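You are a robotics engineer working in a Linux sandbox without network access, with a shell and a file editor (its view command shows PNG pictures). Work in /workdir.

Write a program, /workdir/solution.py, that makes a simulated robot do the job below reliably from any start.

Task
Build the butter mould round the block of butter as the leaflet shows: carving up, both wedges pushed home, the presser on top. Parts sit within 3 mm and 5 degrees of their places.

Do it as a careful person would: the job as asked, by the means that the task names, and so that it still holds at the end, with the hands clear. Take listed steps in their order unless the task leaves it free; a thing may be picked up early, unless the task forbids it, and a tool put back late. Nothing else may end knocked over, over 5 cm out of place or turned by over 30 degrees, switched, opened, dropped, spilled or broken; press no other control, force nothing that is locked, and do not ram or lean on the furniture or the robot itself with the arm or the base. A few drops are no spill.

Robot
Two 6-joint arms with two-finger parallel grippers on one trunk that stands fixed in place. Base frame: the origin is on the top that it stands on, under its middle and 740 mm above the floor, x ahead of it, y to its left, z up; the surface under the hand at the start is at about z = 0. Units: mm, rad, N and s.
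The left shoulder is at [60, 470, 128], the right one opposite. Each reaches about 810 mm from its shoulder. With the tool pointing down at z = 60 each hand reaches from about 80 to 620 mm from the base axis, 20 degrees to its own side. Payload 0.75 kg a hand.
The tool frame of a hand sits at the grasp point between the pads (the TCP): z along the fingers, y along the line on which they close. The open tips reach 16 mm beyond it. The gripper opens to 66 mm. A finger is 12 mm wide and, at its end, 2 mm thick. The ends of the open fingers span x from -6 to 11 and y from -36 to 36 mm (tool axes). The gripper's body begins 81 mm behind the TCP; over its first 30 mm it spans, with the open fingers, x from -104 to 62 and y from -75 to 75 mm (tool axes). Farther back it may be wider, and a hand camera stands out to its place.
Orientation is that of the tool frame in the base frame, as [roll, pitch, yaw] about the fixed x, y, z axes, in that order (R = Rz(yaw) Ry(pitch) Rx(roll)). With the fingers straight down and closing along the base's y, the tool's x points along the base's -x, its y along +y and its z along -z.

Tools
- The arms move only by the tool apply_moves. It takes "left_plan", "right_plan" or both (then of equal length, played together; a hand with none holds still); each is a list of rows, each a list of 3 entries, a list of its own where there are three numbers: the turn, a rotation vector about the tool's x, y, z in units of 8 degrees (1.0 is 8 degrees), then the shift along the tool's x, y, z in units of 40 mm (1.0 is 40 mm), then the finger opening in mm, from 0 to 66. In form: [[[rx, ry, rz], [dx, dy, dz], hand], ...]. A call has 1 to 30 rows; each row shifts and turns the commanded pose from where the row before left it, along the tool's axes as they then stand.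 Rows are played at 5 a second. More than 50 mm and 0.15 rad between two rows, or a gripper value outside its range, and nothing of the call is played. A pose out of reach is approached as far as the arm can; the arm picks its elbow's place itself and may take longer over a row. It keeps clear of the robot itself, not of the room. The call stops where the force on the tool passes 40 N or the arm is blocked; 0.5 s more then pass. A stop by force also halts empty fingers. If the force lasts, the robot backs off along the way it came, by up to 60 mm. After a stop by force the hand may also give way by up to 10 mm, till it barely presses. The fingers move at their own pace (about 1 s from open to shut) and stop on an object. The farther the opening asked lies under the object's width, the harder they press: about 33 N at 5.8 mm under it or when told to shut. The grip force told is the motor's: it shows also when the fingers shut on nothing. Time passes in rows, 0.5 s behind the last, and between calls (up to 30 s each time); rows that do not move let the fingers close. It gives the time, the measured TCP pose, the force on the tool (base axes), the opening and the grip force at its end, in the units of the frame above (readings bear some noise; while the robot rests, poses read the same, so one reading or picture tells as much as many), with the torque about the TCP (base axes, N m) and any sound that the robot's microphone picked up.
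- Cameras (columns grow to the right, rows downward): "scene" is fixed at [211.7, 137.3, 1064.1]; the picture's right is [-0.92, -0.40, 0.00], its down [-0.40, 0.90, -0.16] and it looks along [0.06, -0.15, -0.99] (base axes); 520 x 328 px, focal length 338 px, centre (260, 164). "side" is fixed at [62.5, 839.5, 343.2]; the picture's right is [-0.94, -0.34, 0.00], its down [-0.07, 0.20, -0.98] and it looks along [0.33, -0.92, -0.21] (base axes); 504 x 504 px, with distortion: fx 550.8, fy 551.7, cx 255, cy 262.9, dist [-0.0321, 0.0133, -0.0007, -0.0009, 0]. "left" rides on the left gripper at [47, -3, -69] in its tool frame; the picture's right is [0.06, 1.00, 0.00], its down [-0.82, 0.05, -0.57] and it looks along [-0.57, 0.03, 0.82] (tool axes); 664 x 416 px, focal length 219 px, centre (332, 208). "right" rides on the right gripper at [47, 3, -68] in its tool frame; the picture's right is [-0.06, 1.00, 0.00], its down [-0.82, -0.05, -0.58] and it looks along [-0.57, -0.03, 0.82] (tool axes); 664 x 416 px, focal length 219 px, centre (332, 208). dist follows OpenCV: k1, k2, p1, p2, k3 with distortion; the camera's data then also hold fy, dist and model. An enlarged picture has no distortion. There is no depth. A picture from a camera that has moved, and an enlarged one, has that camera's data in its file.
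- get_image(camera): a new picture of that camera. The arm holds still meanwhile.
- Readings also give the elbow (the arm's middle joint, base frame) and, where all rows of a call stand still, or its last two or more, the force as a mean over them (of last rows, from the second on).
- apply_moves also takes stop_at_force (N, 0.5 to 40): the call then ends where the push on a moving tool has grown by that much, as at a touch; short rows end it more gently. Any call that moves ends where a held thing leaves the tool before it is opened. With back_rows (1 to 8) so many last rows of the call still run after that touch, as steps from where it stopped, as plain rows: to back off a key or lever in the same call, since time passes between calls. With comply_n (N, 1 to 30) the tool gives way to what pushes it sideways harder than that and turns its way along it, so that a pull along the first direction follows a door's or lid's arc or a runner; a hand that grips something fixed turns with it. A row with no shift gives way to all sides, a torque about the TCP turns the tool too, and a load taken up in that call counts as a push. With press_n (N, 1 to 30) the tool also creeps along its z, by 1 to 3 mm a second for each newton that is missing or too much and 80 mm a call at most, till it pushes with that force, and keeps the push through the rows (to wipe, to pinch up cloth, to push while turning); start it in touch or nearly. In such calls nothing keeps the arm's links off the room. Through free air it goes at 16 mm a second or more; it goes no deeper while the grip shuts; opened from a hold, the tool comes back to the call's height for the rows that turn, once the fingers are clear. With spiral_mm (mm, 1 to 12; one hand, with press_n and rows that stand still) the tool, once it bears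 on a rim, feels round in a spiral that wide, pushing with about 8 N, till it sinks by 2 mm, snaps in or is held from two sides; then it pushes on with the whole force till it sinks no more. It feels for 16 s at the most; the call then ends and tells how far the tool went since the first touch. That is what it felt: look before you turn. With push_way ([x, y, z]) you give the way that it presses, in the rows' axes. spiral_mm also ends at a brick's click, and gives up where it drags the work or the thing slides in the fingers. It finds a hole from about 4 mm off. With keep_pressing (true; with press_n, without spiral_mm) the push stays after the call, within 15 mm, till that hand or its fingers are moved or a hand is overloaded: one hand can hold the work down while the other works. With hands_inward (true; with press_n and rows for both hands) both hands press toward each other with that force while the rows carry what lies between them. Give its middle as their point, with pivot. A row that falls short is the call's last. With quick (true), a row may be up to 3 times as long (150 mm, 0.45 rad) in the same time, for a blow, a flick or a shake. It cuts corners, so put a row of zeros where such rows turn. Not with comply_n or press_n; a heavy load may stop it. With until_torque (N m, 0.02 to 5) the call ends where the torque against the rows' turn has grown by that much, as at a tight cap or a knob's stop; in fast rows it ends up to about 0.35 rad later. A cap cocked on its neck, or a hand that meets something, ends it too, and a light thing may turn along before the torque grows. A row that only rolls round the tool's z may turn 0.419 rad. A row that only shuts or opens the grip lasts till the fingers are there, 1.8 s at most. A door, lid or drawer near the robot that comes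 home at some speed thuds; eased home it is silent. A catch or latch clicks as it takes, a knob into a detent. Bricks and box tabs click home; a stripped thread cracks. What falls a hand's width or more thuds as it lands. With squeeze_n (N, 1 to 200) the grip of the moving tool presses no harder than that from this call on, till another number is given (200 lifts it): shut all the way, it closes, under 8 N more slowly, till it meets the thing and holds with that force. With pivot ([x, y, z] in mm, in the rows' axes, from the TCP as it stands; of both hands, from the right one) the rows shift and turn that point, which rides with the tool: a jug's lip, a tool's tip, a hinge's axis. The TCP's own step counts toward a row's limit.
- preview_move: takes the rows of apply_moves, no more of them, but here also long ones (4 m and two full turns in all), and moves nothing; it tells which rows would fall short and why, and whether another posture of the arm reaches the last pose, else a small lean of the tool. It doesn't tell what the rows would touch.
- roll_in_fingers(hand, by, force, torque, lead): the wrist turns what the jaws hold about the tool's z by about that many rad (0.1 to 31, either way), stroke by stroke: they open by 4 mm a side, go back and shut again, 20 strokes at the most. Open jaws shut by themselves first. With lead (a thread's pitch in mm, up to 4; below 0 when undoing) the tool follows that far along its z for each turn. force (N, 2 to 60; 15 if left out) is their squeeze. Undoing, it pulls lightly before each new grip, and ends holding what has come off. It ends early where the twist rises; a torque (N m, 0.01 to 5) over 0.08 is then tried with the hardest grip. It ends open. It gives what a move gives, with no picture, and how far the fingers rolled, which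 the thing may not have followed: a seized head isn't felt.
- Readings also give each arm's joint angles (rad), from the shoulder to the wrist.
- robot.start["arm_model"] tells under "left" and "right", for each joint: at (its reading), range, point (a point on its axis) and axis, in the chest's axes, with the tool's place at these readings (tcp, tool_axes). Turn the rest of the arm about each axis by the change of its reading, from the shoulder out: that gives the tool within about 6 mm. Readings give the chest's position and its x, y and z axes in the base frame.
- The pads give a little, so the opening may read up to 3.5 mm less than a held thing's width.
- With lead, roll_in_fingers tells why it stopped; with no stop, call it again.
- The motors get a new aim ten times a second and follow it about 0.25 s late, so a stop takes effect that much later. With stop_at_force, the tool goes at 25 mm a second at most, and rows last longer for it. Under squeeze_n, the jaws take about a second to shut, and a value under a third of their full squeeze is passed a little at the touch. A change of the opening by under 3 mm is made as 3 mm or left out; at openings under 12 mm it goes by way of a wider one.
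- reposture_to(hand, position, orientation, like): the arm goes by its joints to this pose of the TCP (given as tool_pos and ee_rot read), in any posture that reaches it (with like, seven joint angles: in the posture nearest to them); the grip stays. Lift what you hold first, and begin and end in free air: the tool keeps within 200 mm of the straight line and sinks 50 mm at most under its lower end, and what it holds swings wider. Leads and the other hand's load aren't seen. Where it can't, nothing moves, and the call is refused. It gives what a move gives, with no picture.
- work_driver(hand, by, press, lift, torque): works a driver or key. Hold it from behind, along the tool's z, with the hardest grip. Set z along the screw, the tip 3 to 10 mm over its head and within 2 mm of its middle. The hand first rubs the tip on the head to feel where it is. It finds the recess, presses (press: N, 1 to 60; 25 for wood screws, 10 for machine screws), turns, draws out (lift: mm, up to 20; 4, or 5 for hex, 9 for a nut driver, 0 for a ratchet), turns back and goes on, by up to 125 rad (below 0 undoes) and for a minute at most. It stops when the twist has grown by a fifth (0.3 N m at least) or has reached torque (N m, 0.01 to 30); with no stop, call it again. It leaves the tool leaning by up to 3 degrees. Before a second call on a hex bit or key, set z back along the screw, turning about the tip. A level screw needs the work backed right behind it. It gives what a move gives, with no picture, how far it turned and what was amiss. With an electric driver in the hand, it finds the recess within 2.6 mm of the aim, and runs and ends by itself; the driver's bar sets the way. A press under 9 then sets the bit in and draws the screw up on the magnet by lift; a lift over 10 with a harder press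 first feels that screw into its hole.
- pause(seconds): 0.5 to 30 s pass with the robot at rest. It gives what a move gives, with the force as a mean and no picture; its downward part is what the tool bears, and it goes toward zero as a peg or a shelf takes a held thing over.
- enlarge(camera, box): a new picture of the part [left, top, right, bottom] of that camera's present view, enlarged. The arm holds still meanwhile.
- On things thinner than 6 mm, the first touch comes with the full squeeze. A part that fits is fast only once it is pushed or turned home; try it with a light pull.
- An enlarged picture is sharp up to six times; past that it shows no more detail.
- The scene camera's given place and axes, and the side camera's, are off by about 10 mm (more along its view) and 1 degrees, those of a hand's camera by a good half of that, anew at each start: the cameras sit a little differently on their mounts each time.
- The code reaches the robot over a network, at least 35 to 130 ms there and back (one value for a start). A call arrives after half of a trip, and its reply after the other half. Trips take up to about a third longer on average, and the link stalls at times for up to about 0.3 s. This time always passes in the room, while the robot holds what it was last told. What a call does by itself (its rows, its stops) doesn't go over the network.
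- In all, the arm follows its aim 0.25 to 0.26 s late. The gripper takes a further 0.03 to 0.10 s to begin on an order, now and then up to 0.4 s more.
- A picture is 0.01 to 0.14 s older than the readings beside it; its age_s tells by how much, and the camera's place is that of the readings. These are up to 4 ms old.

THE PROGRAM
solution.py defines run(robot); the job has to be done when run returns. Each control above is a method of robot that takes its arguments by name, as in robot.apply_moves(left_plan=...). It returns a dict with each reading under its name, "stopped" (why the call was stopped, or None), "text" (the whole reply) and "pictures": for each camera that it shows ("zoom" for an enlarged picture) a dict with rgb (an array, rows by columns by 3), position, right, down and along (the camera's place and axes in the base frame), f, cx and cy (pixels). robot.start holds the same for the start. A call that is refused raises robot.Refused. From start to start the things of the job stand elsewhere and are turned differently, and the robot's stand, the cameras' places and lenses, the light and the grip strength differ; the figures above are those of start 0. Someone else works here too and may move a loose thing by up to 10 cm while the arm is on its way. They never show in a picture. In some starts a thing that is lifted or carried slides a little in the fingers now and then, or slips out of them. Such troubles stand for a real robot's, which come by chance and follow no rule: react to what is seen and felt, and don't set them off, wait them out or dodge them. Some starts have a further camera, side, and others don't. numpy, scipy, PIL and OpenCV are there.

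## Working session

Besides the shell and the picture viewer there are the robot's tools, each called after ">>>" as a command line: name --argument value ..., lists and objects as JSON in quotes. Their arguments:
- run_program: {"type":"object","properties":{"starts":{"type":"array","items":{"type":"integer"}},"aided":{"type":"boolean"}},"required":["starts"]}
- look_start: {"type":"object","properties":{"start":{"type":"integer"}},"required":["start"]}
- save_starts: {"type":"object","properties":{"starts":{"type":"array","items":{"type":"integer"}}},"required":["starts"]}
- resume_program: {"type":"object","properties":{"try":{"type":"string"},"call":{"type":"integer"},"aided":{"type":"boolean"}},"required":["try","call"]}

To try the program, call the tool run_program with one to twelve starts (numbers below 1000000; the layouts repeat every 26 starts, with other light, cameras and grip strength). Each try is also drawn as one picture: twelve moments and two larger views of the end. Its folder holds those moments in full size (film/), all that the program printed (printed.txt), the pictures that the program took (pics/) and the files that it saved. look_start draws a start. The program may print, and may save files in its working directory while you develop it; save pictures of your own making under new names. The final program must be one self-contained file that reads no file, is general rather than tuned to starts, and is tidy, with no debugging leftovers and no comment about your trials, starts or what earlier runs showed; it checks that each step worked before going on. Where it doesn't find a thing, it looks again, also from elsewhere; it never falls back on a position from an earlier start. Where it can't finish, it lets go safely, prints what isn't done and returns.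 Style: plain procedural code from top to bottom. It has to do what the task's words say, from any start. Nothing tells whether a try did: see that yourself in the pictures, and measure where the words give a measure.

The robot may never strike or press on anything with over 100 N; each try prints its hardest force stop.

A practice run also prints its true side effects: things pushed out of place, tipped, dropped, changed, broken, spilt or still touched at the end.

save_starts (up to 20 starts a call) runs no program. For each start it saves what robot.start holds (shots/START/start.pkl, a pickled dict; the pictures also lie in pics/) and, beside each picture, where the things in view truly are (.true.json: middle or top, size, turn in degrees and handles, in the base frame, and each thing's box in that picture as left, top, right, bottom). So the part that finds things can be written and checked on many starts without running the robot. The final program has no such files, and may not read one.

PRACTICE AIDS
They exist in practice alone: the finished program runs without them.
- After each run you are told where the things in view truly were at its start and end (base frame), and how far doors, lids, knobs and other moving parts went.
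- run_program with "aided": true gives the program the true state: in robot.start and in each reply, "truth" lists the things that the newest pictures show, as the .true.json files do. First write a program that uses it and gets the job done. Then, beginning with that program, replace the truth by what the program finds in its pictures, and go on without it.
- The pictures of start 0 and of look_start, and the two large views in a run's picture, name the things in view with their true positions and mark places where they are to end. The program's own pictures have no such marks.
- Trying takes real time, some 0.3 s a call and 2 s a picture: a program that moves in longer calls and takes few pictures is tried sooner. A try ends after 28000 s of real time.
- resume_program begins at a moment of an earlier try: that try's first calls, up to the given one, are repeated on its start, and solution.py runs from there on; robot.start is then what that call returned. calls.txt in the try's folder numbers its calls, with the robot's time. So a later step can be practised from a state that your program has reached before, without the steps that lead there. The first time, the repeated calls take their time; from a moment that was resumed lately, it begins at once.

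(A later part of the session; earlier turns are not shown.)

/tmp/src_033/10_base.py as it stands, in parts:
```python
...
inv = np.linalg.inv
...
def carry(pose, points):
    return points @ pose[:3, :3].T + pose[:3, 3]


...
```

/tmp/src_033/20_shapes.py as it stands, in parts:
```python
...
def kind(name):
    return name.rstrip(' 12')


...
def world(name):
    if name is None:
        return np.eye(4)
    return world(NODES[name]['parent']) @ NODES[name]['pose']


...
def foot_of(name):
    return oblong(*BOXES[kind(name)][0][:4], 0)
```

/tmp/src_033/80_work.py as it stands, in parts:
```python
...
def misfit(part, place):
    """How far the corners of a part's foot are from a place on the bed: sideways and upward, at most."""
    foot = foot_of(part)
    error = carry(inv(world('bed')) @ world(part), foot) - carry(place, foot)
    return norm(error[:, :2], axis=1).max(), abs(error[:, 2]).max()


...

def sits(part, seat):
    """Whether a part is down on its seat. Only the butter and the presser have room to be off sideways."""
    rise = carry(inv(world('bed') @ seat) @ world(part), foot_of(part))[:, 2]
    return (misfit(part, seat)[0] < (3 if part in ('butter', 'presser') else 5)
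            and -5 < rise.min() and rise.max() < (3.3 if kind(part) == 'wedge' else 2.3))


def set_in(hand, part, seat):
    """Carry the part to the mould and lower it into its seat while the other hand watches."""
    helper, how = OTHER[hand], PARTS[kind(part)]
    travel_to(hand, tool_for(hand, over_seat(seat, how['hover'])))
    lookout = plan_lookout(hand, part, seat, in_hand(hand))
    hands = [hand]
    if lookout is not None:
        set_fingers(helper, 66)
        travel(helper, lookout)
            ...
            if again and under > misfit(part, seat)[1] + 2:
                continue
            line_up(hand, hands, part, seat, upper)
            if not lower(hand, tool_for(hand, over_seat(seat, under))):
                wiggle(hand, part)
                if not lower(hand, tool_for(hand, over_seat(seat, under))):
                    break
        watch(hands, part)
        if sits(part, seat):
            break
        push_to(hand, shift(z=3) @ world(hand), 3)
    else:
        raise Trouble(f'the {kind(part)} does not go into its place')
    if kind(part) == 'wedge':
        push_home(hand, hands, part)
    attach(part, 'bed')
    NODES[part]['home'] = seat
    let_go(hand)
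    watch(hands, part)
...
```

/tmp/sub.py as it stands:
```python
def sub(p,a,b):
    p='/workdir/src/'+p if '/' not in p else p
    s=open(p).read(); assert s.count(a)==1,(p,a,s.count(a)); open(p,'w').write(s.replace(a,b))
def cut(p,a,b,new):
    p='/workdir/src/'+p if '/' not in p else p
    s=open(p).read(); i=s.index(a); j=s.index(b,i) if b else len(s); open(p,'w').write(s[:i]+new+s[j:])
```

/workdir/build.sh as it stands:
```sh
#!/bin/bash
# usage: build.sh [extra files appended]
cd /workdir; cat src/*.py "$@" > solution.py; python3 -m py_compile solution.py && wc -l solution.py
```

>>> run_program --starts '[130,131,132,133,134,135,136,137,138,139,140,141]' --aided true

```text
start 130: the program ran to its end; ended at 871 s after 581 calls; force stops 0; side effects: none; picture: runs/033_start130/film.png
truly, at the start (base frame, mm): butter mould bed middle [389.0, -16.0, 32.0], turned -59.0 degrees; carved wheat plate middle [198.0, 61.0, 8.0], turned -96.0 degrees; block of cold butter middle [175.0, 280.0, 28.0], turned -65.0 degrees; grooved side board middle [407.0, 301.0, 61.0], turned -89.0 degrees; grooved side board middle [459.0, 302.0, 61.0], turned -89.0 degrees; end board middle [432.0, -210.0, 48.0], turned -5.0 degrees; end board middle [484.0, -214.0, 48.0], turned -5.0 degrees; wedge middle [285.0, -218.0, 57.0], turned -55.0 degrees; tie bar middle [201.0, -389.0, 8.0], turned 84.0 degrees; wedge middle [320.0, -269.0, 57.0], turned -55.0 degrees; tie bar middle [123.0, -236.0, 8.0], turned 18.0 degrees; presser middle [225.0, -98.0, 30.0], turned 84.0 degrees; wedge block middle [303.0, -243.0, 18.0], turned -55.0 degrees; short drying block middle [458.0, -212.0, 12.0], turned -95.0 degrees; long drying block middle [433.0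, 302.0, 12.0], turned -89.0 degrees; butter slab middle [208.0, 283.0, 3.0], turned -91.0 degrees
truly, at the end (base frame, mm): butter mould bed middle [391.0, -16.0, 32.0], turned -59.0 degrees; carved wheat plate middle [391.0, -16.0, 26.0], turned -59.0 degrees; block of cold butter middle [391.0, -16.0, 55.0], turned -59.0 degrees; grooved side board middle [360.0, -34.0, 65.0], turned 121.0 degrees; grooved side board middle [421.0, 3.0, 65.0], turned -59.0 degrees; end board middle [424.0, -71.0, 58.0], turned 121.0 degrees; end board middle [357.0, 40.0, 58.0], turned -59.0 degrees; wedge middle [431.0, 10.0, 67.0], turned 121.0 degrees; tie bar middle [349.0, 54.0, 105.0], turned -59.0 degrees; wedge middle [349.0, -40.0, 67.0], turned 121.0 degrees; tie bar middle [432.0, -84.0, 105.0], turned 121.0 degrees; presser middle [391.0, -16.0, 107.0], turned 121.0 degrees; butter slab middle [208.0, 283.0, 3.0], turned -91.0 degrees; wedge block middle [301.0, -245.0, 18.0], turned -56.0 degrees; long drying block middle [431.0, 302.0, 12.0], turned -89.0 degrees
c581 Done: the mould is built.
real 846 s, cpu 84 s seated 11 looks 99

start 131: the program ran to its end; ended at 991 s after 678 calls; force stops 0; side effects: none; picture: runs/033_start131/film.png
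truly, at the start (base frame, mm): butter mould bed middle [364.0, 99.0, 32.0], turned 127.0 degrees; carved wheat plate middle [205.0, 294.0, 8.0], turned -8.0 degrees; block of cold butter middle [216.0, 529.0, 28.0], turned -80.0 degrees; grooved side board middle [384.0, 419.0, 61.0], turned -110.0 degrees; grooved side board middle [433.0, 401.0, 61.0], turned -110.0 degrees; end board middle [333.0, -139.0, 48.0], turned 5.0 degrees; end board middle [385.0, -135.0, 48.0], turned 5.0 degrees; wedge middle [476.0, -253.0, 57.0], turned -100.0 degrees; tie bar middle [212.0, -306.0, 8.0], turned 33.0 degrees; wedge middle [465.0, -314.0, 57.0], turned -100.0 degrees; tie bar middle [136.0, -64.0, 8.0], turned 154.0 degrees; presser middle [128.0, 171.0, 30.0], turned -101.0 degrees; short drying block middle [359.0, -137.0, 12.0], turned -85.0 degrees; long drying block middle [409.0, 410.0, 12.0], turned -110.0 degrees; wedge block middle [470.0, -284.0, 18.0], turned -100.0 degrees; leaflet middle [610.0, 28.0, 133.0], turned -87.0 degrees
truly, at the end (base frame, mm): butter mould bed middle [365.0, 99.0, 32.0], turned 127.0 degrees; carved wheat plate middle [365.0, 99.0, 26.0], turned -53.0 degrees; block of cold butter middle [366.0, 99.0, 55.0], turned -53.0 degrees; grooved side board middle [394.0, 121.0, 65.0], turned -53.0 degrees; grooved side board middle [337.0, 78.0, 65.0], turned 127.0 degrees; end board middle [326.0, 152.0, 58.0], turned -53.0 degrees; end board middle [405.0, 47.0, 58.0], turned -53.0 degrees; wedge middle [327.0, 70.0, 67.0], turned -53.0 degrees; tie bar middle [413.0, 35.0, 105.0], turned 127.0 degrees; wedge middle [403.0, 129.0, 67.0], turned -53.0 degrees; tie bar middle [317.0, 164.0, 105.0], turned 127.0 degrees; presser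 middle [365.0, 99.0, 107.0], turned 127.0 degrees; butter slab middle [217.0, 459.0, 3.0], turned -92.0 degrees; long drying block middle [405.0, 411.0, 12.0], turned -110.0 degrees; wedge block middle [469.0, -286.0, 18.0], turned -99.0 degrees
c80   STOP 80 stopped in row 6 (left hand): the held thing left the tool; the commanded pose is now the measured one | t: 124.7 left_t
c80 Trouble: the butter slipped out of the left hand
c557 Trouble: the tie bar is not where it was
c678 Done: the mould is built.
real 952 s, cpu 119 s seated 11 looks 95

start 132: the program ran to its end; ended at 847 s after 561 calls; force stops 0; side effects: none; picture: runs/033_start132/film.png
truly, at the start (base frame, mm): butter mould bed middle [316.0, -48.0, 32.0], turned -88.0 degrees; carved wheat plate middle [126.0, 22.0, 8.0], turned -72.0 degrees; block of cold butter middle [249.0, 391.0, 28.0], turned 46.0 degrees; grooved side board middle [380.0, 233.0, 61.0], turned -93.0 degrees; grooved side board middle [432.0, 231.0, 61.0], turned -93.0 degrees; end board middle [325.0, -252.0, 48.0], turned -9.0 degrees; end board middle [377.0, -260.0, 48.0], turned -9.0 degrees; wedge middle [363.0, -420.0, 57.0], turned -106.0 degrees; tie bar middle [456.0, -358.0, 8.0], turned -28.0 degrees; wedge middle [346.0, -480.0, 57.0], turned -106.0 degrees; tie bar middle [182.0, -379.0, 8.0], turned -178.0 degrees; presser middle [171.0, -216.0, 30.0], turned -95.0 degrees; short drying block middle [351.0, -256.0, 12.0], turned -99.0 degrees; leaflet middle [579.0, -34.0, 133.0], turned -92.0 degrees; wedge block middle [354.0, -450.0, 18.0], turned -106.0 degrees; long drying block middle [406.0, 232.0, 12.0], turned -93.0 degrees
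truly, at the end (base frame, mm): butter mould bed middle [316.0, -48.0, 32.0], turned -88.0 degrees; carved wheat plate middle [317.0, -48.0, 26.0], turned -87.0 degrees; block of cold butter middle [319.0, -49.0, 55.0], turned 92.0 degrees; grooved side board middle [352.0, -46.0, 65.0], turned -88.0 degrees; grooved side board middle [281.0, -49.0, 65.0], turned 92.0 degrees; end board middle [313.0, 18.0, 58.0], turned 93.0 degrees; end board middle [319.0, -112.0, 58.0], turned -88.0 degrees; wedge middle [268.0, -51.0, 67.0], turned 92.0 degrees; tie bar middle [312.0, 33.0, 105.0], turned 92.0 degrees; wedge middle [364.0, -47.0, 67.0], turned -88.0 degrees; tie bar middle [320.0, -128.0, 105.0], turned 92.0 degrees; presser middle [316.0, -48.0, 107.0], turned 92.0 degrees; wedge block middle [352.0, -450.0, 18.0], turned -106.0 degrees; butter slab middle [268.0, 354.0, 3.0], turned -82.0 degrees; short drying block middle [351.0, -256.0, 12.0], turned -99.0 degrees; long drying block middle [405.0, 232.0, 12.0], turned -93.0 degrees
c561 Done: the mould is built.
real 847 s, cpu 98 s seated 11 looks 88

start 133: the program ran to its end; ended at 990 s after 632 calls; force stops 0; side effects: none; picture: runs/033_start133/film.png
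truly, at the start (base frame, mm): butter mould bed middle [394.0, -76.0, 32.0], turned 172.0 degrees; carved wheat plate middle [143.0, -14.0, 8.0], turned 118.0 degrees; block of cold butter middle [182.0, 284.0, 28.0], turned -130.0 degrees; grooved side board middle [416.0, 227.0, 61.0], turned -63.0 degrees; grooved side board middle [463.0, 251.0, 61.0], turned -63.0 degrees; end board middle [329.0, -229.0, 48.0], turned -18.0 degrees; end board middle [378.0, -245.0, 48.0], turned -18.0 degrees; wedge middle [480.0, -391.0, 57.0], turned -105.0 degrees; tie bar middle [192.0, -206.0, 8.0], turned 150.0 degrees; wedge middle [463.0, -451.0, 57.0], turned -105.0 degrees; tie bar middle [189.0, -341.0, 8.0], turned -83.0 degrees; presser middle [336.0, -454.0, 30.0], turned 168.0 degrees; short drying block middle [353.0, -237.0, 12.0], turned -108.0 degrees; wedge block middle [471.0, -421.0, 18.0], turned -105.0 degrees; long drying block middle [439.0, 239.0, 12.0], turned -63.0 degrees; butter slab middle [211.0, 287.0, 3.0], turned -108.0 degrees
truly, at the end (base frame, mm): butter mould bed middle [394.0, -76.0, 32.0], turned 172.0 degrees; carved wheat plate middle [395.0, -75.0, 26.0], turned -8.0 degrees; block of cold butter middle [394.0, -77.0, 55.0], turned 172.0 degrees; grooved side board middle [399.0, -40.0, 65.0], turned -8.0 degrees; grooved side board middle [389.0, -111.0, 65.0], turned 172.0 degrees; end board middle [459.0, -85.0, 58.0], turned -8.0 degrees; end board middle [329.0, -66.0, 58.0], turned 172.0 degrees; wedge middle [388.0, -123.0, 67.0], turned 172.0 degrees; tie bar middle [315.0, -64.0, 105.0], turned 172.0 degrees; wedge middle [400.0, -28.0, 67.0], turned -8.0 degrees; tie bar middle [473.0, -87.0, 105.0], turned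 172.0 degrees; presser middle [393.0, -76.0, 107.0], turned 172.0 degrees; butter slab middle [211.0, 287.0, 3.0], turned -108.0 degrees; wedge block middle [467.0, -422.0, 18.0], turned -106.0 degrees; short drying block middle [352.0, -238.0, 12.0], turned -108.0 degrees
c632 Done: the mould is built.
real 942 s, cpu 103 s seated 11 looks 99

start 134: the program ran to its end; ended at 877 s after 525 calls; force stops 0; side effects: none; picture: runs/033_start134/film.png
truly, at the start (base frame, mm): butter mould bed middle [220.0, -32.0, 32.0], turned -172.0 degrees; carved wheat plate middle [224.0, 122.0, 8.0], turned 175.0 degrees; block of cold butter middle [252.0, 345.0, 28.0], turned -174.0 degrees; grooved side board middle [389.0, 289.0, 61.0], turned -101.0 degrees; grooved side board middle [440.0, 279.0, 61.0], turned -101.0 degrees; end board middle [284.0, -243.0, 48.0], turned 3.0 degrees; end board middle [336.0, -240.0, 48.0], turned 3.0 degrees; wedge middle [443.0, -268.0, 57.0], turned -62.0 degrees; tie bar middle [348.0, -400.0, 8.0], turned 172.0 degrees; wedge middle [472.0, -322.0, 57.0], turned -62.0 degrees; tie bar middle [226.0, -372.0, 8.0], turned 57.0 degrees; presser middle [446.0, -91.0, 30.0], turned 40.0 degrees; short drying block middle [310.0, -241.0, 12.0], turned -87.0 degrees; wedge block middle [458.0, -295.0, 18.0], turned -62.0 degrees; long drying block middle [415.0, 284.0, 12.0], turned -101.0 degrees; butter slab middle [283.0, 326.0, 3.0], turned -84.0 degrees
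truly, at the end (base frame, mm): butter mould bed middle [220.0, -31.0, 32.0], turned -172.0 degrees; carved wheat plate middle [220.0, -31.0, 26.0], turned 8.0 degrees; block of cold butter middle [219.0, -31.0, 55.0], turned -172.0 degrees; grooved side board middle [224.0, -66.0, 65.0], turned -172.0 degrees; grooved side board middle [215.0, 4.0, 65.0], turned 8.0 degrees; end board middle [284.0, -23.0, 58.0], turned -172.0 degrees; end board middle [155.0, -40.0, 58.0], turned -172.0 degrees; wedge middle [227.0, -78.0, 67.0], turned -172.0 degrees; tie bar middle [139.0, -42.0, 105.0], turned 8.0 degrees; wedge middle [214.0, 17.0, 67.0], turned -172.0 degrees; tie bar middle [299.0, -20.0, 105.0], turned 8.0 degrees; presser middle [221.0, -31.0, 107.0], turned 7.0 degrees; butter slab middle [283.0, 326.0, 3.0], turned -84.0 degrees; short drying block middle [309.0, -242.0, 12.0], turned -87.0 degrees; long drying block middle [413.0, 285.0, 12.0], turned -102.0 degrees; wedge block middle [457.0, -296.0, 18.0], turned -62.0 degrees
c525 Done: the mould is built.
real 850 s, cpu 98 s seated 11 looks 89

start 135: the program ran to its end; ended at 823 s after 555 calls; force stops 0; side effects: none; picture: runs/033_start135/film.png
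truly, at the start (base frame, mm): butter mould bed middle [257.0, 56.0, 32.0], turned -78.0 degrees; carved wheat plate middle [240.0, 285.0, 8.0], turned 49.0 degrees; block of cold butter middle [226.0, 490.0, 28.0], turned -132.0 degrees; grooved side board middle [409.0, 255.0, 61.0], turned -79.0 degrees; grooved side board middle [460.0, 264.0, 61.0], turned -79.0 degrees; end board middle [378.0, -137.0, 48.0], turned 10.0 degrees; end board middle [429.0, -128.0, 48.0], turned 10.0 degrees; wedge middle [401.0, -235.0, 57.0], turned -88.0 degrees; tie bar middle [573.0, -169.0, 8.0], turned -88.0 degrees; wedge middle [403.0, -297.0, 57.0], turned -88.0 degrees; tie bar middle [149.0, -132.0, 8.0], turned -17.0 degrees; presser middle [283.0, -308.0, 30.0], turned 97.0 degrees; long drying block middle [434.0, 259.0, 12.0], turned -79.0 degrees; wedge block middle [402.0, -266.0, 18.0], turned -88.0 degrees; leaflet middle [615.0, 161.0, 133.0], turned -90.0 degrees; short drying block middle [403.0, -132.0, 12.0], turned -80.0 degrees
truly, at the end (base frame, mm): butter mould bed middle [256.0, 57.0, 32.0], turned -78.0 degrees; carved wheat plate middle [257.0, 57.0, 26.0], turned 102.0 degrees; block of cold butter middle [256.0, 56.0, 55.0], turned 102.0 degrees; grooved side board middle [221.0, 50.0, 65.0], turned 102.0 degrees; grooved side board middle [291.0, 65.0, 65.0], turned -78.0 degrees; end board middle [243.0, 121.0, 58.0], turned 102.0 degrees; end board middle [270.0, -6.0, 58.0], turned 102.0 degrees; wedge middle [304.0, 66.0, 67.0], turned -78.0 degrees; tie bar middle [273.0, -21.0, 105.0], turned -79.0 degrees; wedge middle [209.0, 48.0, 67.0], turned 102.0 degrees; tie bar middle [241.0, 136.0, 105.0], turned -78.0 degrees; presser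 middle [256.0, 57.0, 107.0], turned -78.0 degrees; butter slab middle [271.0, 470.0, 3.0], turned -100.0 degrees; wedge block middle [399.0, -267.0, 18.0], turned -88.0 degrees; long drying block middle [433.0, 260.0, 12.0], turned -79.0 degrees
c555 Done: the mould is built.
real 803 s, cpu 76 s seated 11 looks 87

start 136: the program ran to its end; ended at 932 s after 620 calls; force stops 0; side effects: none; picture: runs/033_start136/film.png
truly, at the start (base frame, mm): butter mould bed middle [169.0, -33.0, 32.0], turned -99.0 degrees; carved wheat plate middle [247.0, 159.0, 8.0], turned -91.0 degrees; block of cold butter middle [238.0, 418.0, 26.0], turned -165.0 degrees; grooved side board middle [443.0, 288.0, 61.0], turned -85.0 degrees; grooved side board middle [495.0, 293.0, 61.0], turned -85.0 degrees; end board middle [354.0, -181.0, 48.0], turned 22.0 degrees; end board middle [402.0, -161.0, 48.0], turned 22.0 degrees; wedge middle [365.0, -327.0, 57.0], turned -102.0 degrees; tie bar middle [429.0, -492.0, 8.0], turned 48.0 degrees; wedge middle [352.0, -387.0, 57.0], turned -102.0 degrees; tie bar middle [324.0, -502.0, 8.0], turned 39.0 degrees; presser middle [229.0, -271.0, 30.0], turned 66.0 degrees; short drying block middle [378.0, -171.0, 12.0], turned -68.0 degrees; wedge block middle [358.0, -357.0, 18.0], turned -102.0 degrees; leaflet middle [651.0, -36.0, 133.0], turned -89.0 degrees; long drying block middle [469.0, 291.0, 12.0], turned -85.0 degrees
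truly, at the end (base frame, mm): butter mould bed middle [169.0, -33.0, 32.0], turned -99.0 degrees; carved wheat plate middle [169.0, -33.0, 26.0], turned 81.0 degrees; block of cold butter middle [169.0, -33.0, 55.0], turned -99.0 degrees; grooved side board middle [205.0, -39.0, 65.0], turned -99.0 degrees; grooved side board middle [133.0, -27.0, 65.0], turned 80.0 degrees; end board middle [180.0, 31.0, 58.0], turned -99.0 degrees; end board middle [158.0, -97.0, 58.0], turned -100.0 degrees; wedge middle [217.0, -40.0, 67.0], turned 81.0 degrees; tie bar middle [182.0, 46.0, 105.0], turned 81.0 degrees; wedge middle [122.0, -24.0, 67.0], turned 80.0 degrees; tie bar middle [155.0, -113.0, 105.0], turned 81.0 degrees; presser middle [168.0, -32.0, 107.0], turned 80.0 degrees; butter slab middle [313.0, 377.0, 3.0], turned -93.0 degrees; wedge block middle [356.0, -359.0, 18.0], turned -103.0 degrees; long drying block middle [467.0, 291.0, 12.0], turned -85.0 degrees
c620 Done: the mould is built.
real 889 s, cpu 84 s seated 11 looks 94

start 137: the program ran to its end; ended at 893 s after 637 calls; force stops 0; side effects: none; picture: runs/033_start137/film.png
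truly, at the start (base frame, mm): butter mould bed middle [365.0, -117.0, 32.0], turned 142.0 degrees; carved wheat plate middle [135.0, 73.0, 8.0], turned 28.0 degrees; block of cold butter middle [188.0, 318.0, 28.0], turned 58.0 degrees; grooved side board middle [376.0, 234.0, 61.0], turned -107.0 degrees; grooved side board middle [426.0, 219.0, 61.0], turned -107.0 degrees; end board middle [426.0, -329.0, 48.0], turned 15.0 degrees; end board middle [476.0, -316.0, 48.0], turned 15.0 degrees; wedge middle [420.0, -436.0, 57.0], turned -75.0 degrees; tie bar middle [185.0, -267.0, 8.0], turned 140.0 degrees; wedge middle [435.0, -496.0, 57.0], turned -75.0 degrees; tie bar middle [494.0, -596.0, 8.0], turned 108.0 degrees; presser middle [216.0, -537.0, 30.0], turned 47.0 degrees; long drying block middle [401.0, 226.0, 12.0], turned -107.0 degrees; short drying block middle [451.0, -323.0, 12.0], turned -75.0 degrees; leaflet middle [640.0, -26.0, 133.0], turned -95.0 degrees; wedge block middle [427.0, -466.0, 18.0], turned -75.0 degrees
truly, at the end (base frame, mm): butter mould bed middle [366.0, -116.0, 32.0], turned 141.0 degrees; carved wheat plate middle [367.0, -116.0, 26.0], turned 142.0 degrees; block of cold butter middle [367.0, -115.0, 55.0], turned -38.0 degrees; grooved side board middle [388.0, -88.0, 65.0], turned -39.0 degrees; grooved side board middle [343.0, -144.0, 65.0], turned 141.0 degrees; end board middle [417.0, -157.0, 58.0], turned -38.0 degrees; end board middle [315.0, -76.0, 58.0], turned -38.0 degrees; wedge middle [396.0, -79.0, 67.0], turned -39.0 degrees; tie bar middle [302.0, -65.0, 105.0], turned 141.0 degrees; wedge middle [335.0, -153.0, 67.0], turned -39.0 degrees; tie bar middle [428.0, -165.0, 105.0], turned 141.0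 degrees; presser middle [366.0, -116.0, 107.0], turned 141.0 degrees; butter slab middle [232.0, 302.0, 3.0], turned -113.0 degrees; wedge block middle [425.0, -466.0, 18.0], turned -75.0 degrees; short drying block middle [448.0, -324.0, 12.0], turned -75.0 degrees; long drying block middle [401.0, 226.0, 12.0], turned -106.0 degrees
c637 Done: the mould is built.
real 922 s, cpu 95 s seated 11 looks 104

start 138: the program ran to its end; ended at 994 s after 656 calls; force stops 0; side effects: none; picture: runs/033_start138/film.png
truly, at the start (base frame, mm): butter mould bed middle [352.0, 12.0, 32.0], turned 90.0 degrees; carved wheat plate middle [280.0, 217.0, 8.0], turned -79.0 degrees; block of cold butter middle [297.0, 485.0, 28.0], turned -42.0 degrees; grooved side board middle [389.0, 265.0, 61.0], turned -79.0 degrees; grooved side board middle [440.0, 275.0, 61.0], turned -79.0 degrees; end board middle [351.0, -170.0, 48.0], turned -3.0 degrees; end board middle [403.0, -172.0, 48.0], turned -3.0 degrees; wedge middle [348.0, -342.0, 57.0], turned -123.0 degrees; tie bar middle [199.0, 72.0, 8.0], turned -25.0 degrees; wedge middle [315.0, -394.0, 57.0], turned -123.0 degrees; tie bar middle [464.0, -241.0, 8.0], turned -17.0 degrees; presser middle [117.0, -103.0, 30.0], turned 30.0 degrees; short drying block middle [377.0, -171.0, 12.0], turned -93.0 degrees; wedge block middle [332.0, -368.0, 18.0], turned -123.0 degrees; long drying block middle [414.0, 270.0, 12.0], turned -79.0 degrees; leaflet middle [647.0, -84.0, 133.0], turned -88.0 degrees
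truly, at the end (base frame, mm): butter mould bed middle [353.0, 12.0, 32.0], turned 90.0 degrees; carved wheat plate middle [354.0, 12.0, 26.0], turned 90.0 degrees; block of cold butter middle [353.0, 11.0, 55.0], turned 90.0 degrees; grooved side board middle [389.0, 12.0, 65.0], turned -90.0 degrees; grooved side board middle [317.0, 12.0, 65.0], turned 90.0 degrees; end board middle [353.0, -53.0, 58.0], turned 90.0 degrees; end board middle [353.0, 78.0, 58.0], turned 90.0 degrees; wedge middle [401.0, 11.0, 67.0], turned 90.0 degrees; tie bar middle [353.0, 93.0, 105.0], turned 90.0 degrees; wedge middle [305.0, 12.0, 67.0], turned 90.0 degrees; tie bar middle [353.0, -68.0, 105.0], turned 90.0 degrees; presser middle [352.0, 13.0, 107.0], turned -90.0 degrees; butter slab middle [262.0, 451.0, 3.0], turned -118.0 degrees; wedge block middle [330.0, -369.0, 18.0], turned -124.0 degrees; long drying block middle [412.0, 270.0, 12.0], turned -80.0 degrees
c656 Done: the mould is built.
real 986 s, cpu 113 s seated 11 looks 103

start 139: the program ran to its end; ended at 908 s after 628 calls; force stops 0; side effects: none; picture: runs/033_start139/film.png
truly, at the start (base frame, mm): butter mould bed middle [387.0, -50.0, 32.0], turned -1.0 degrees; carved wheat plate middle [150.0, 98.0, 8.0], turned -144.0 degrees; block of cold butter middle [208.0, 402.0, 26.0], turned 101.0 degrees; grooved side board middle [415.0, 191.0, 61.0], turned -98.0 degrees; grooved side board middle [466.0, 184.0, 61.0], turned -98.0 degrees; end board middle [497.0, -188.0, 48.0], turned -26.0 degrees; end board middle [544.0, -210.0, 48.0], turned -26.0 degrees; wedge middle [436.0, -326.0, 57.0], turned -91.0 degrees; tie bar middle [102.0, -298.0, 8.0], turned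 88.0 degrees; wedge middle [435.0, -388.0, 57.0], turned -91.0 degrees; tie bar middle [258.0, -204.0, 8.0], turned 154.0 degrees; presser middle [348.0, -205.0, 30.0], turned -78.0 degrees; wedge block middle [436.0, -357.0, 18.0], turned -91.0 degrees; long drying block middle [440.0, 188.0, 12.0], turned -98.0 degrees; butter slab middle [167.0, 309.0, 3.0], turned -96.0 degrees; leaflet middle [616.0, 107.0, 133.0], turned -91.0 degrees
truly, at the end (base frame, mm): butter mould bed middle [389.0, -49.0, 32.0], turned -1.0 degrees; carved wheat plate middle [388.0, -48.0, 26.0], turned -1.0 degrees; block of cold butter middle [392.0, -50.0, 55.0], turned -1.0 degrees; grooved side board middle [388.0, -84.0, 65.0], turned 179.0 degrees; grooved side board middle [390.0, -13.0, 65.0], turned -1.0 degrees; end board middle [454.0, -50.0, 58.0], turned -1.0 degrees; end board middle [324.0, -47.0, 58.0], turned -1.0 degrees; wedge middle [388.0, -96.0, 67.0], turned 179.0 degrees; tie bar middle [309.0, -47.0, 105.0], turned 179.0 degrees; wedge middle [390.0, -1.0, 67.0], turned -1.0 degrees; tie bar middle [469.0, -51.0, 105.0], turned 179.0 degrees; presser middle [389.0, -49.0, 107.0], turned 179.0 degrees; butter slab middle [167.0, 309.0, 3.0], turned -96.0 degrees; wedge block middle [433.0, -357.0, 18.0], turned -92.0 degrees
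c628 Done: the mould is built.
real 909 s, cpu 101 s seated 11 looks 96

start 140: the program ran to its end; ended at 853 s after 562 calls; force stops 0; side effects: none; picture: runs/033_start140/film.png
truly, at the start (base frame, mm): butter mould bed middle [269.0, 44.0, 32.0], turned -7.0 degrees; carved wheat plate middle [263.0, 202.0, 8.0], turned -21.0 degrees; block of cold butter middle [237.0, 425.0, 28.0], turned -87.0 degrees; grooved side board middle [427.0, 263.0, 61.0], turned -83.0 degrees; grooved side board middle [478.0, 269.0, 61.0], turned -83.0 degrees; end board middle [441.0, -111.0, 48.0], turned -23.0 degrees; end board middle [489.0, -131.0, 48.0], turned -23.0 degrees; wedge middle [341.0, -217.0, 57.0], turned -93.0 degrees; tie bar middle [103.0, -186.0, 8.0], turned -67.0 degrees; wedge middle [338.0, -279.0, 57.0], turned -93.0 degrees; tie bar middle [191.0, -335.0, 8.0], turned -92.0 degrees; presser middle [231.0, -86.0, 30.0], turned 9.0 degrees; wedge block middle [339.0, -248.0, 18.0], turned -93.0 degrees; short drying block middle [465.0, -121.0, 12.0], turned -113.0 degrees; long drying block middle [452.0, 266.0, 12.0], turned -83.0 degrees; leaflet middle [644.0, 39.0, 133.0], turned -88.0 degrees
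truly, at the end (base frame, mm): butter mould bed middle [269.0, 46.0, 32.0], turned -7.0 degrees; carved wheat plate middle [268.0, 46.0, 26.0], turned 173.0 degrees; block of cold butter middle [268.0, 46.0, 55.0], turned 173.0 degrees; grooved side board middle [264.0, 10.0, 65.0], turned 173.0 degrees; grooved side board middle [272.0, 81.0, 65.0], turned -7.0 degrees; end board middle [333.0, 38.0, 58.0], turned -7.0 degrees; end board middle [204.0, 54.0, 58.0], turned -7.0 degrees; wedge middle [275.0, 93.0, 67.0], turned -7.0 degrees; tie bar middle [349.0, 36.0, 105.0], turned 173.0 degrees; wedge middle [262.0, -2.0, 67.0], turned 173.0 degrees; tie bar middle [188.0, 56.0, 105.0], turned 173.0 degrees; presser middle [268.0, 46.0, 107.0], turned -7.0 degrees; butter slab middle [271.0, 417.0, 3.0], turned -68.0 degrees; wedge block middle [338.0, -250.0, 18.0], turned -94.0 degrees; long drying block middle [451.0, 266.0, 12.0], turned -83.0 degrees
c562 Done: the mould is built.
real 843 s, cpu 87 s seated 11 looks 90

start 141: the program ran to its end; ended at 905 s after 559 calls; force stops 0; side effects: none; picture: runs/033_start141/film.png
truly, at the start (base frame, mm): butter mould bed middle [294.0, 84.0, 32.0], turned 56.0 degrees; carved wheat plate middle [281.0, 315.0, 8.0], turned -147.0 degrees; block of cold butter middle [231.0, 438.0, 28.0], turned 175.0 degrees; grooved side board middle [397.0, 393.0, 61.0], turned -95.0 degrees; grooved side board middle [449.0, 388.0, 61.0], turned -95.0 degrees; end board middle [327.0, -107.0, 48.0], turned -28.0 degrees; end board middle [373.0, -132.0, 48.0], turned -28.0 degrees; wedge middle [303.0, -286.0, 57.0], turned -73.0 degrees; tie bar middle [200.0, -412.0, 8.0], turned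 154.0 degrees; wedge middle [322.0, -345.0, 57.0], turned -73.0 degrees; tie bar middle [395.0, -325.0, 8.0], turned 11.0 degrees; presser middle [113.0, -233.0, 30.0], turned 118.0 degrees; wedge block middle [313.0, -315.0, 18.0], turned -73.0 degrees; long drying block middle [423.0, 390.0, 12.0], turned -95.0 degrees; leaflet middle [632.0, 44.0, 133.0], turned -99.0 degrees; butter slab middle [261.0, 478.0, 3.0], turned -63.0 degrees
truly, at the end (base frame, mm): butter mould bed middle [294.0, 85.0, 32.0], turned 56.0 degrees; carved wheat plate middle [294.0, 85.0, 26.0], turned 56.0 degrees; block of cold butter middle [293.0, 85.0, 55.0], turned -124.0 degrees; grooved side board middle [324.0, 66.0, 65.0], turned -123.0 degrees; grooved side board middle [264.0, 105.0, 65.0], turned 57.0 degrees; end board middle [331.0, 140.0, 58.0], turned 57.0 degrees; end board middle [259.0, 31.0, 58.0], turned 57.0 degrees; wedge middle [254.0, 111.0, 67.0], turned -124.0 degrees; tie bar middle [250.0, 18.0, 105.0], turned 57.0 degrees; wedge middle [334.0, 59.0, 67.0], turned -124.0 degrees; tie bar middle [338.0, 153.0, 105.0], turned 57.0 degrees; presser middle [294.0, 86.0, 107.0], turned 57.0 degrees; butter slab middle [261.0, 478.0, 3.0], turned -63.0 degrees; wedge block middle [311.0, -316.0, 18.0], turned -72.0 degrees; long drying block middle [418.0, 391.0, 12.0], turned -95.0 degrees
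c559 Done: the mould is built.
real 888 s, cpu 103 s seated 11 looks 92
```

```bash
cd /workdir
for s in 132 139; do echo == $s; awk '/^PLAN.*butter/{f=1} /^PLAN.*side/{f=0} f' runs/033_start$s/log.txt | cut -c1-210; done; for s in 130 131 133 134 135 136 137 138 140 141; do echo $s $(awk '/^PLAN.*butter/{f=1} /^PLAN.*side/{f=0} f' runs/033_start$s/log.txt | grep misfit | tail -2 | cut -c1-210); done
```

```text
== 132
PLAN c65 butter left 0.4 at[ 0. -0. 33.] z[ 0.2 -0.  -1. ] x[1.  0.  0.2] 13s
  look007 c69  0.98 v0.98 l[-0.4 -0.6 0.5|0.1 0.1 -0.1] go
  look008 c72  0.98 v0.98 go 1.7-2 0.8-0
  look009 c74  0.94 v0.94 go 1.0-1
  look010 c84  0.85 v0.90,0.87 l[-0.8 -1.8 -0.5|0.2 1.2 -0.3] r[1.7 0.9 0.7|0.0 -0.1 0.3] g[0.5 0.0 -0.5|-0.0 0.2 -0.3] go 1.3+0 5.1-1
  look011 c89  0.95 v0.95,0.92 go 1.4+2 2.0-3 0.9+1
      misfit 0.6 0.5 [0.1 0.5 0.2|-0.0 -0.3 0.1]
  look012 c93  0.92 v0.94,0.88 go 2.3+1 1.3-0
      misfit 1.9 0.2 [0.2 1.8 -0.1|-0.0 0.0 0.1]
  look013 c98  0.96 v0.97,0.90 go 2.3+2
      misfit 1.8 0.4 [0.1 1.6 -0.2|-0.3 0.1 0.2]
== 139
PLAN c101 butter left 1.3 at[ 0.  0. 33.] z[-0.5  0.  -0.9] x[-0.9  0.   0.5] 11s
  look011 c106  0.98 v0.98 l[-0.6 -0.9 -0.4|0.1 -0.1 0.0] go
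  look012 c109  0.98 v0.98 go 2.3-1 1.3-1
  look013 c111  0.83 v0.83 go 0.8-0
  look014 c121  0.95 v0.95,0.92 l[0.8 -0.2 1.1|0.7 -0.1 0.2] r[-0.6 1.6 -0.3|-0.3 0.1 0.1] g[0.1 0.0 -0.8|0.0 -0.6 -0.4] go 1.4-0 4.7-2
  look015 c128  0.96 v0.98,0.91 go 2.9+2 1.5-4 1.5-1 2.0-1 0.3-1
      misfit 0.4 1.6 [0.1 0.2 0.4|-0.8 0.9 -0.2]
  look016 c133  0.96 v0.98,0.90 go 2.1+1 2.1+1 1.8-0
      misfit 2.1 0.2 [-1.9 -0.6 -0.1|-0.1 -0.0 0.1]
  look017 c138  0.95 v0.97,0.90 go 2.7+2
      misfit 2.2 0.2 [-2.1 -0.6 -0.1|-0.1 0.0 0.1]
130 misfit 1.2 0.7 [0.1 0.7 0.5|-0.2 0.1 0.4] misfit 1.3 0.3 [0.4 0.8 0.0|-0.1 -0.2 0.4]
131 misfit 0.8 1.4 [0.5 0.6 0.6|0.3 -0.7 0.1] misfit 0.5 0.2 [0.4 0.3 -0.0|-0.2 0.0 -0.0]
133 misfit 0.4 0.5 [-0.4 0.1 0.2|-0.6 -0.1 -0.1] misfit 0.6 0.4 [-0.5 0.1 -0.1|-0.3 -0.1 -0.1]
134 misfit 0.8 0.3 [0.7 0.1 0.3|0.0 -0.0 0.2] misfit 0.8 0.4 [0.8 0.0 -0.2|-0.3 0.1 0.0]
135 misfit 0.9 0.1 [0.1 0.6 -0.0|-0.1 0.1 0.3] misfit 0.9 0.2 [-0.2 0.6 -0.1|0.0 0.1 0.2]
136 misfit 0.7 0.5 [-0.2 0.6 0.3|0.2 0.2 -0.0] misfit 0.6 0.1 [-0.2 0.5 0.0|-0.1 0.0 -0.1]
137 misfit 0.8 0.6 [0.5 0.2 0.3|0.3 -0.2 0.3] misfit 0.6 0.3 [0.3 -0.2 -0.2|-0.1 0.0 0.2]
138 misfit 1.1 0.4 [-0.9 -0.1 0.3|-0.0 0.0 0.2] misfit 1.0 0.1 [-0.9 -0.0 -0.0|0.0 0.1 0.2]
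140 misfit 0.5 0.4 [0.1 -0.4 0.4|0.0 -0.0 0.1] misfit 0.9 0.2 [0.1 -0.8 -0.1|0.0 -0.1 0.2]
141 misfit 0.7 1.4 [-0.0 0.4 0.7|-0.5 -0.5 0.3] misfit 1.3 0.9 [-1.3 -0.2 -0.2|0.1 0.7 -0.0]
```

```bash
cd /workdir; cat > /tmp/e6.py <<'EOF'
exec(open('/tmp/sub.py').read())
cut('80_work.py','def sits','def set_in','''def sits(part, seat, slack=2.5):
    """Whether a part is down on its seat. The mould guides all parts but the butter, which may be off by the slack."""
    rise = carry(inv(world('bed') @ seat) @ world(part), foot_of(part))[:, 2]
    return (misfit(part, seat)[0] < (slack if part == 'butter' else 5)
            and -5 < rise.min() and rise.max() < (3.3 if kind(part) == 'wedge' else 2.3))


''')
sub('80_work.py',"""        if sits(part, seat):
            break
""","""        if sits(part, seat, 1.2 + 0.25 * again):
            break
""")
EOF
python3 /tmp/e6.py; ./build.sh dev/dbg.py dev/drop.py dev/first3.py
```

```text
2196 solution.py
```

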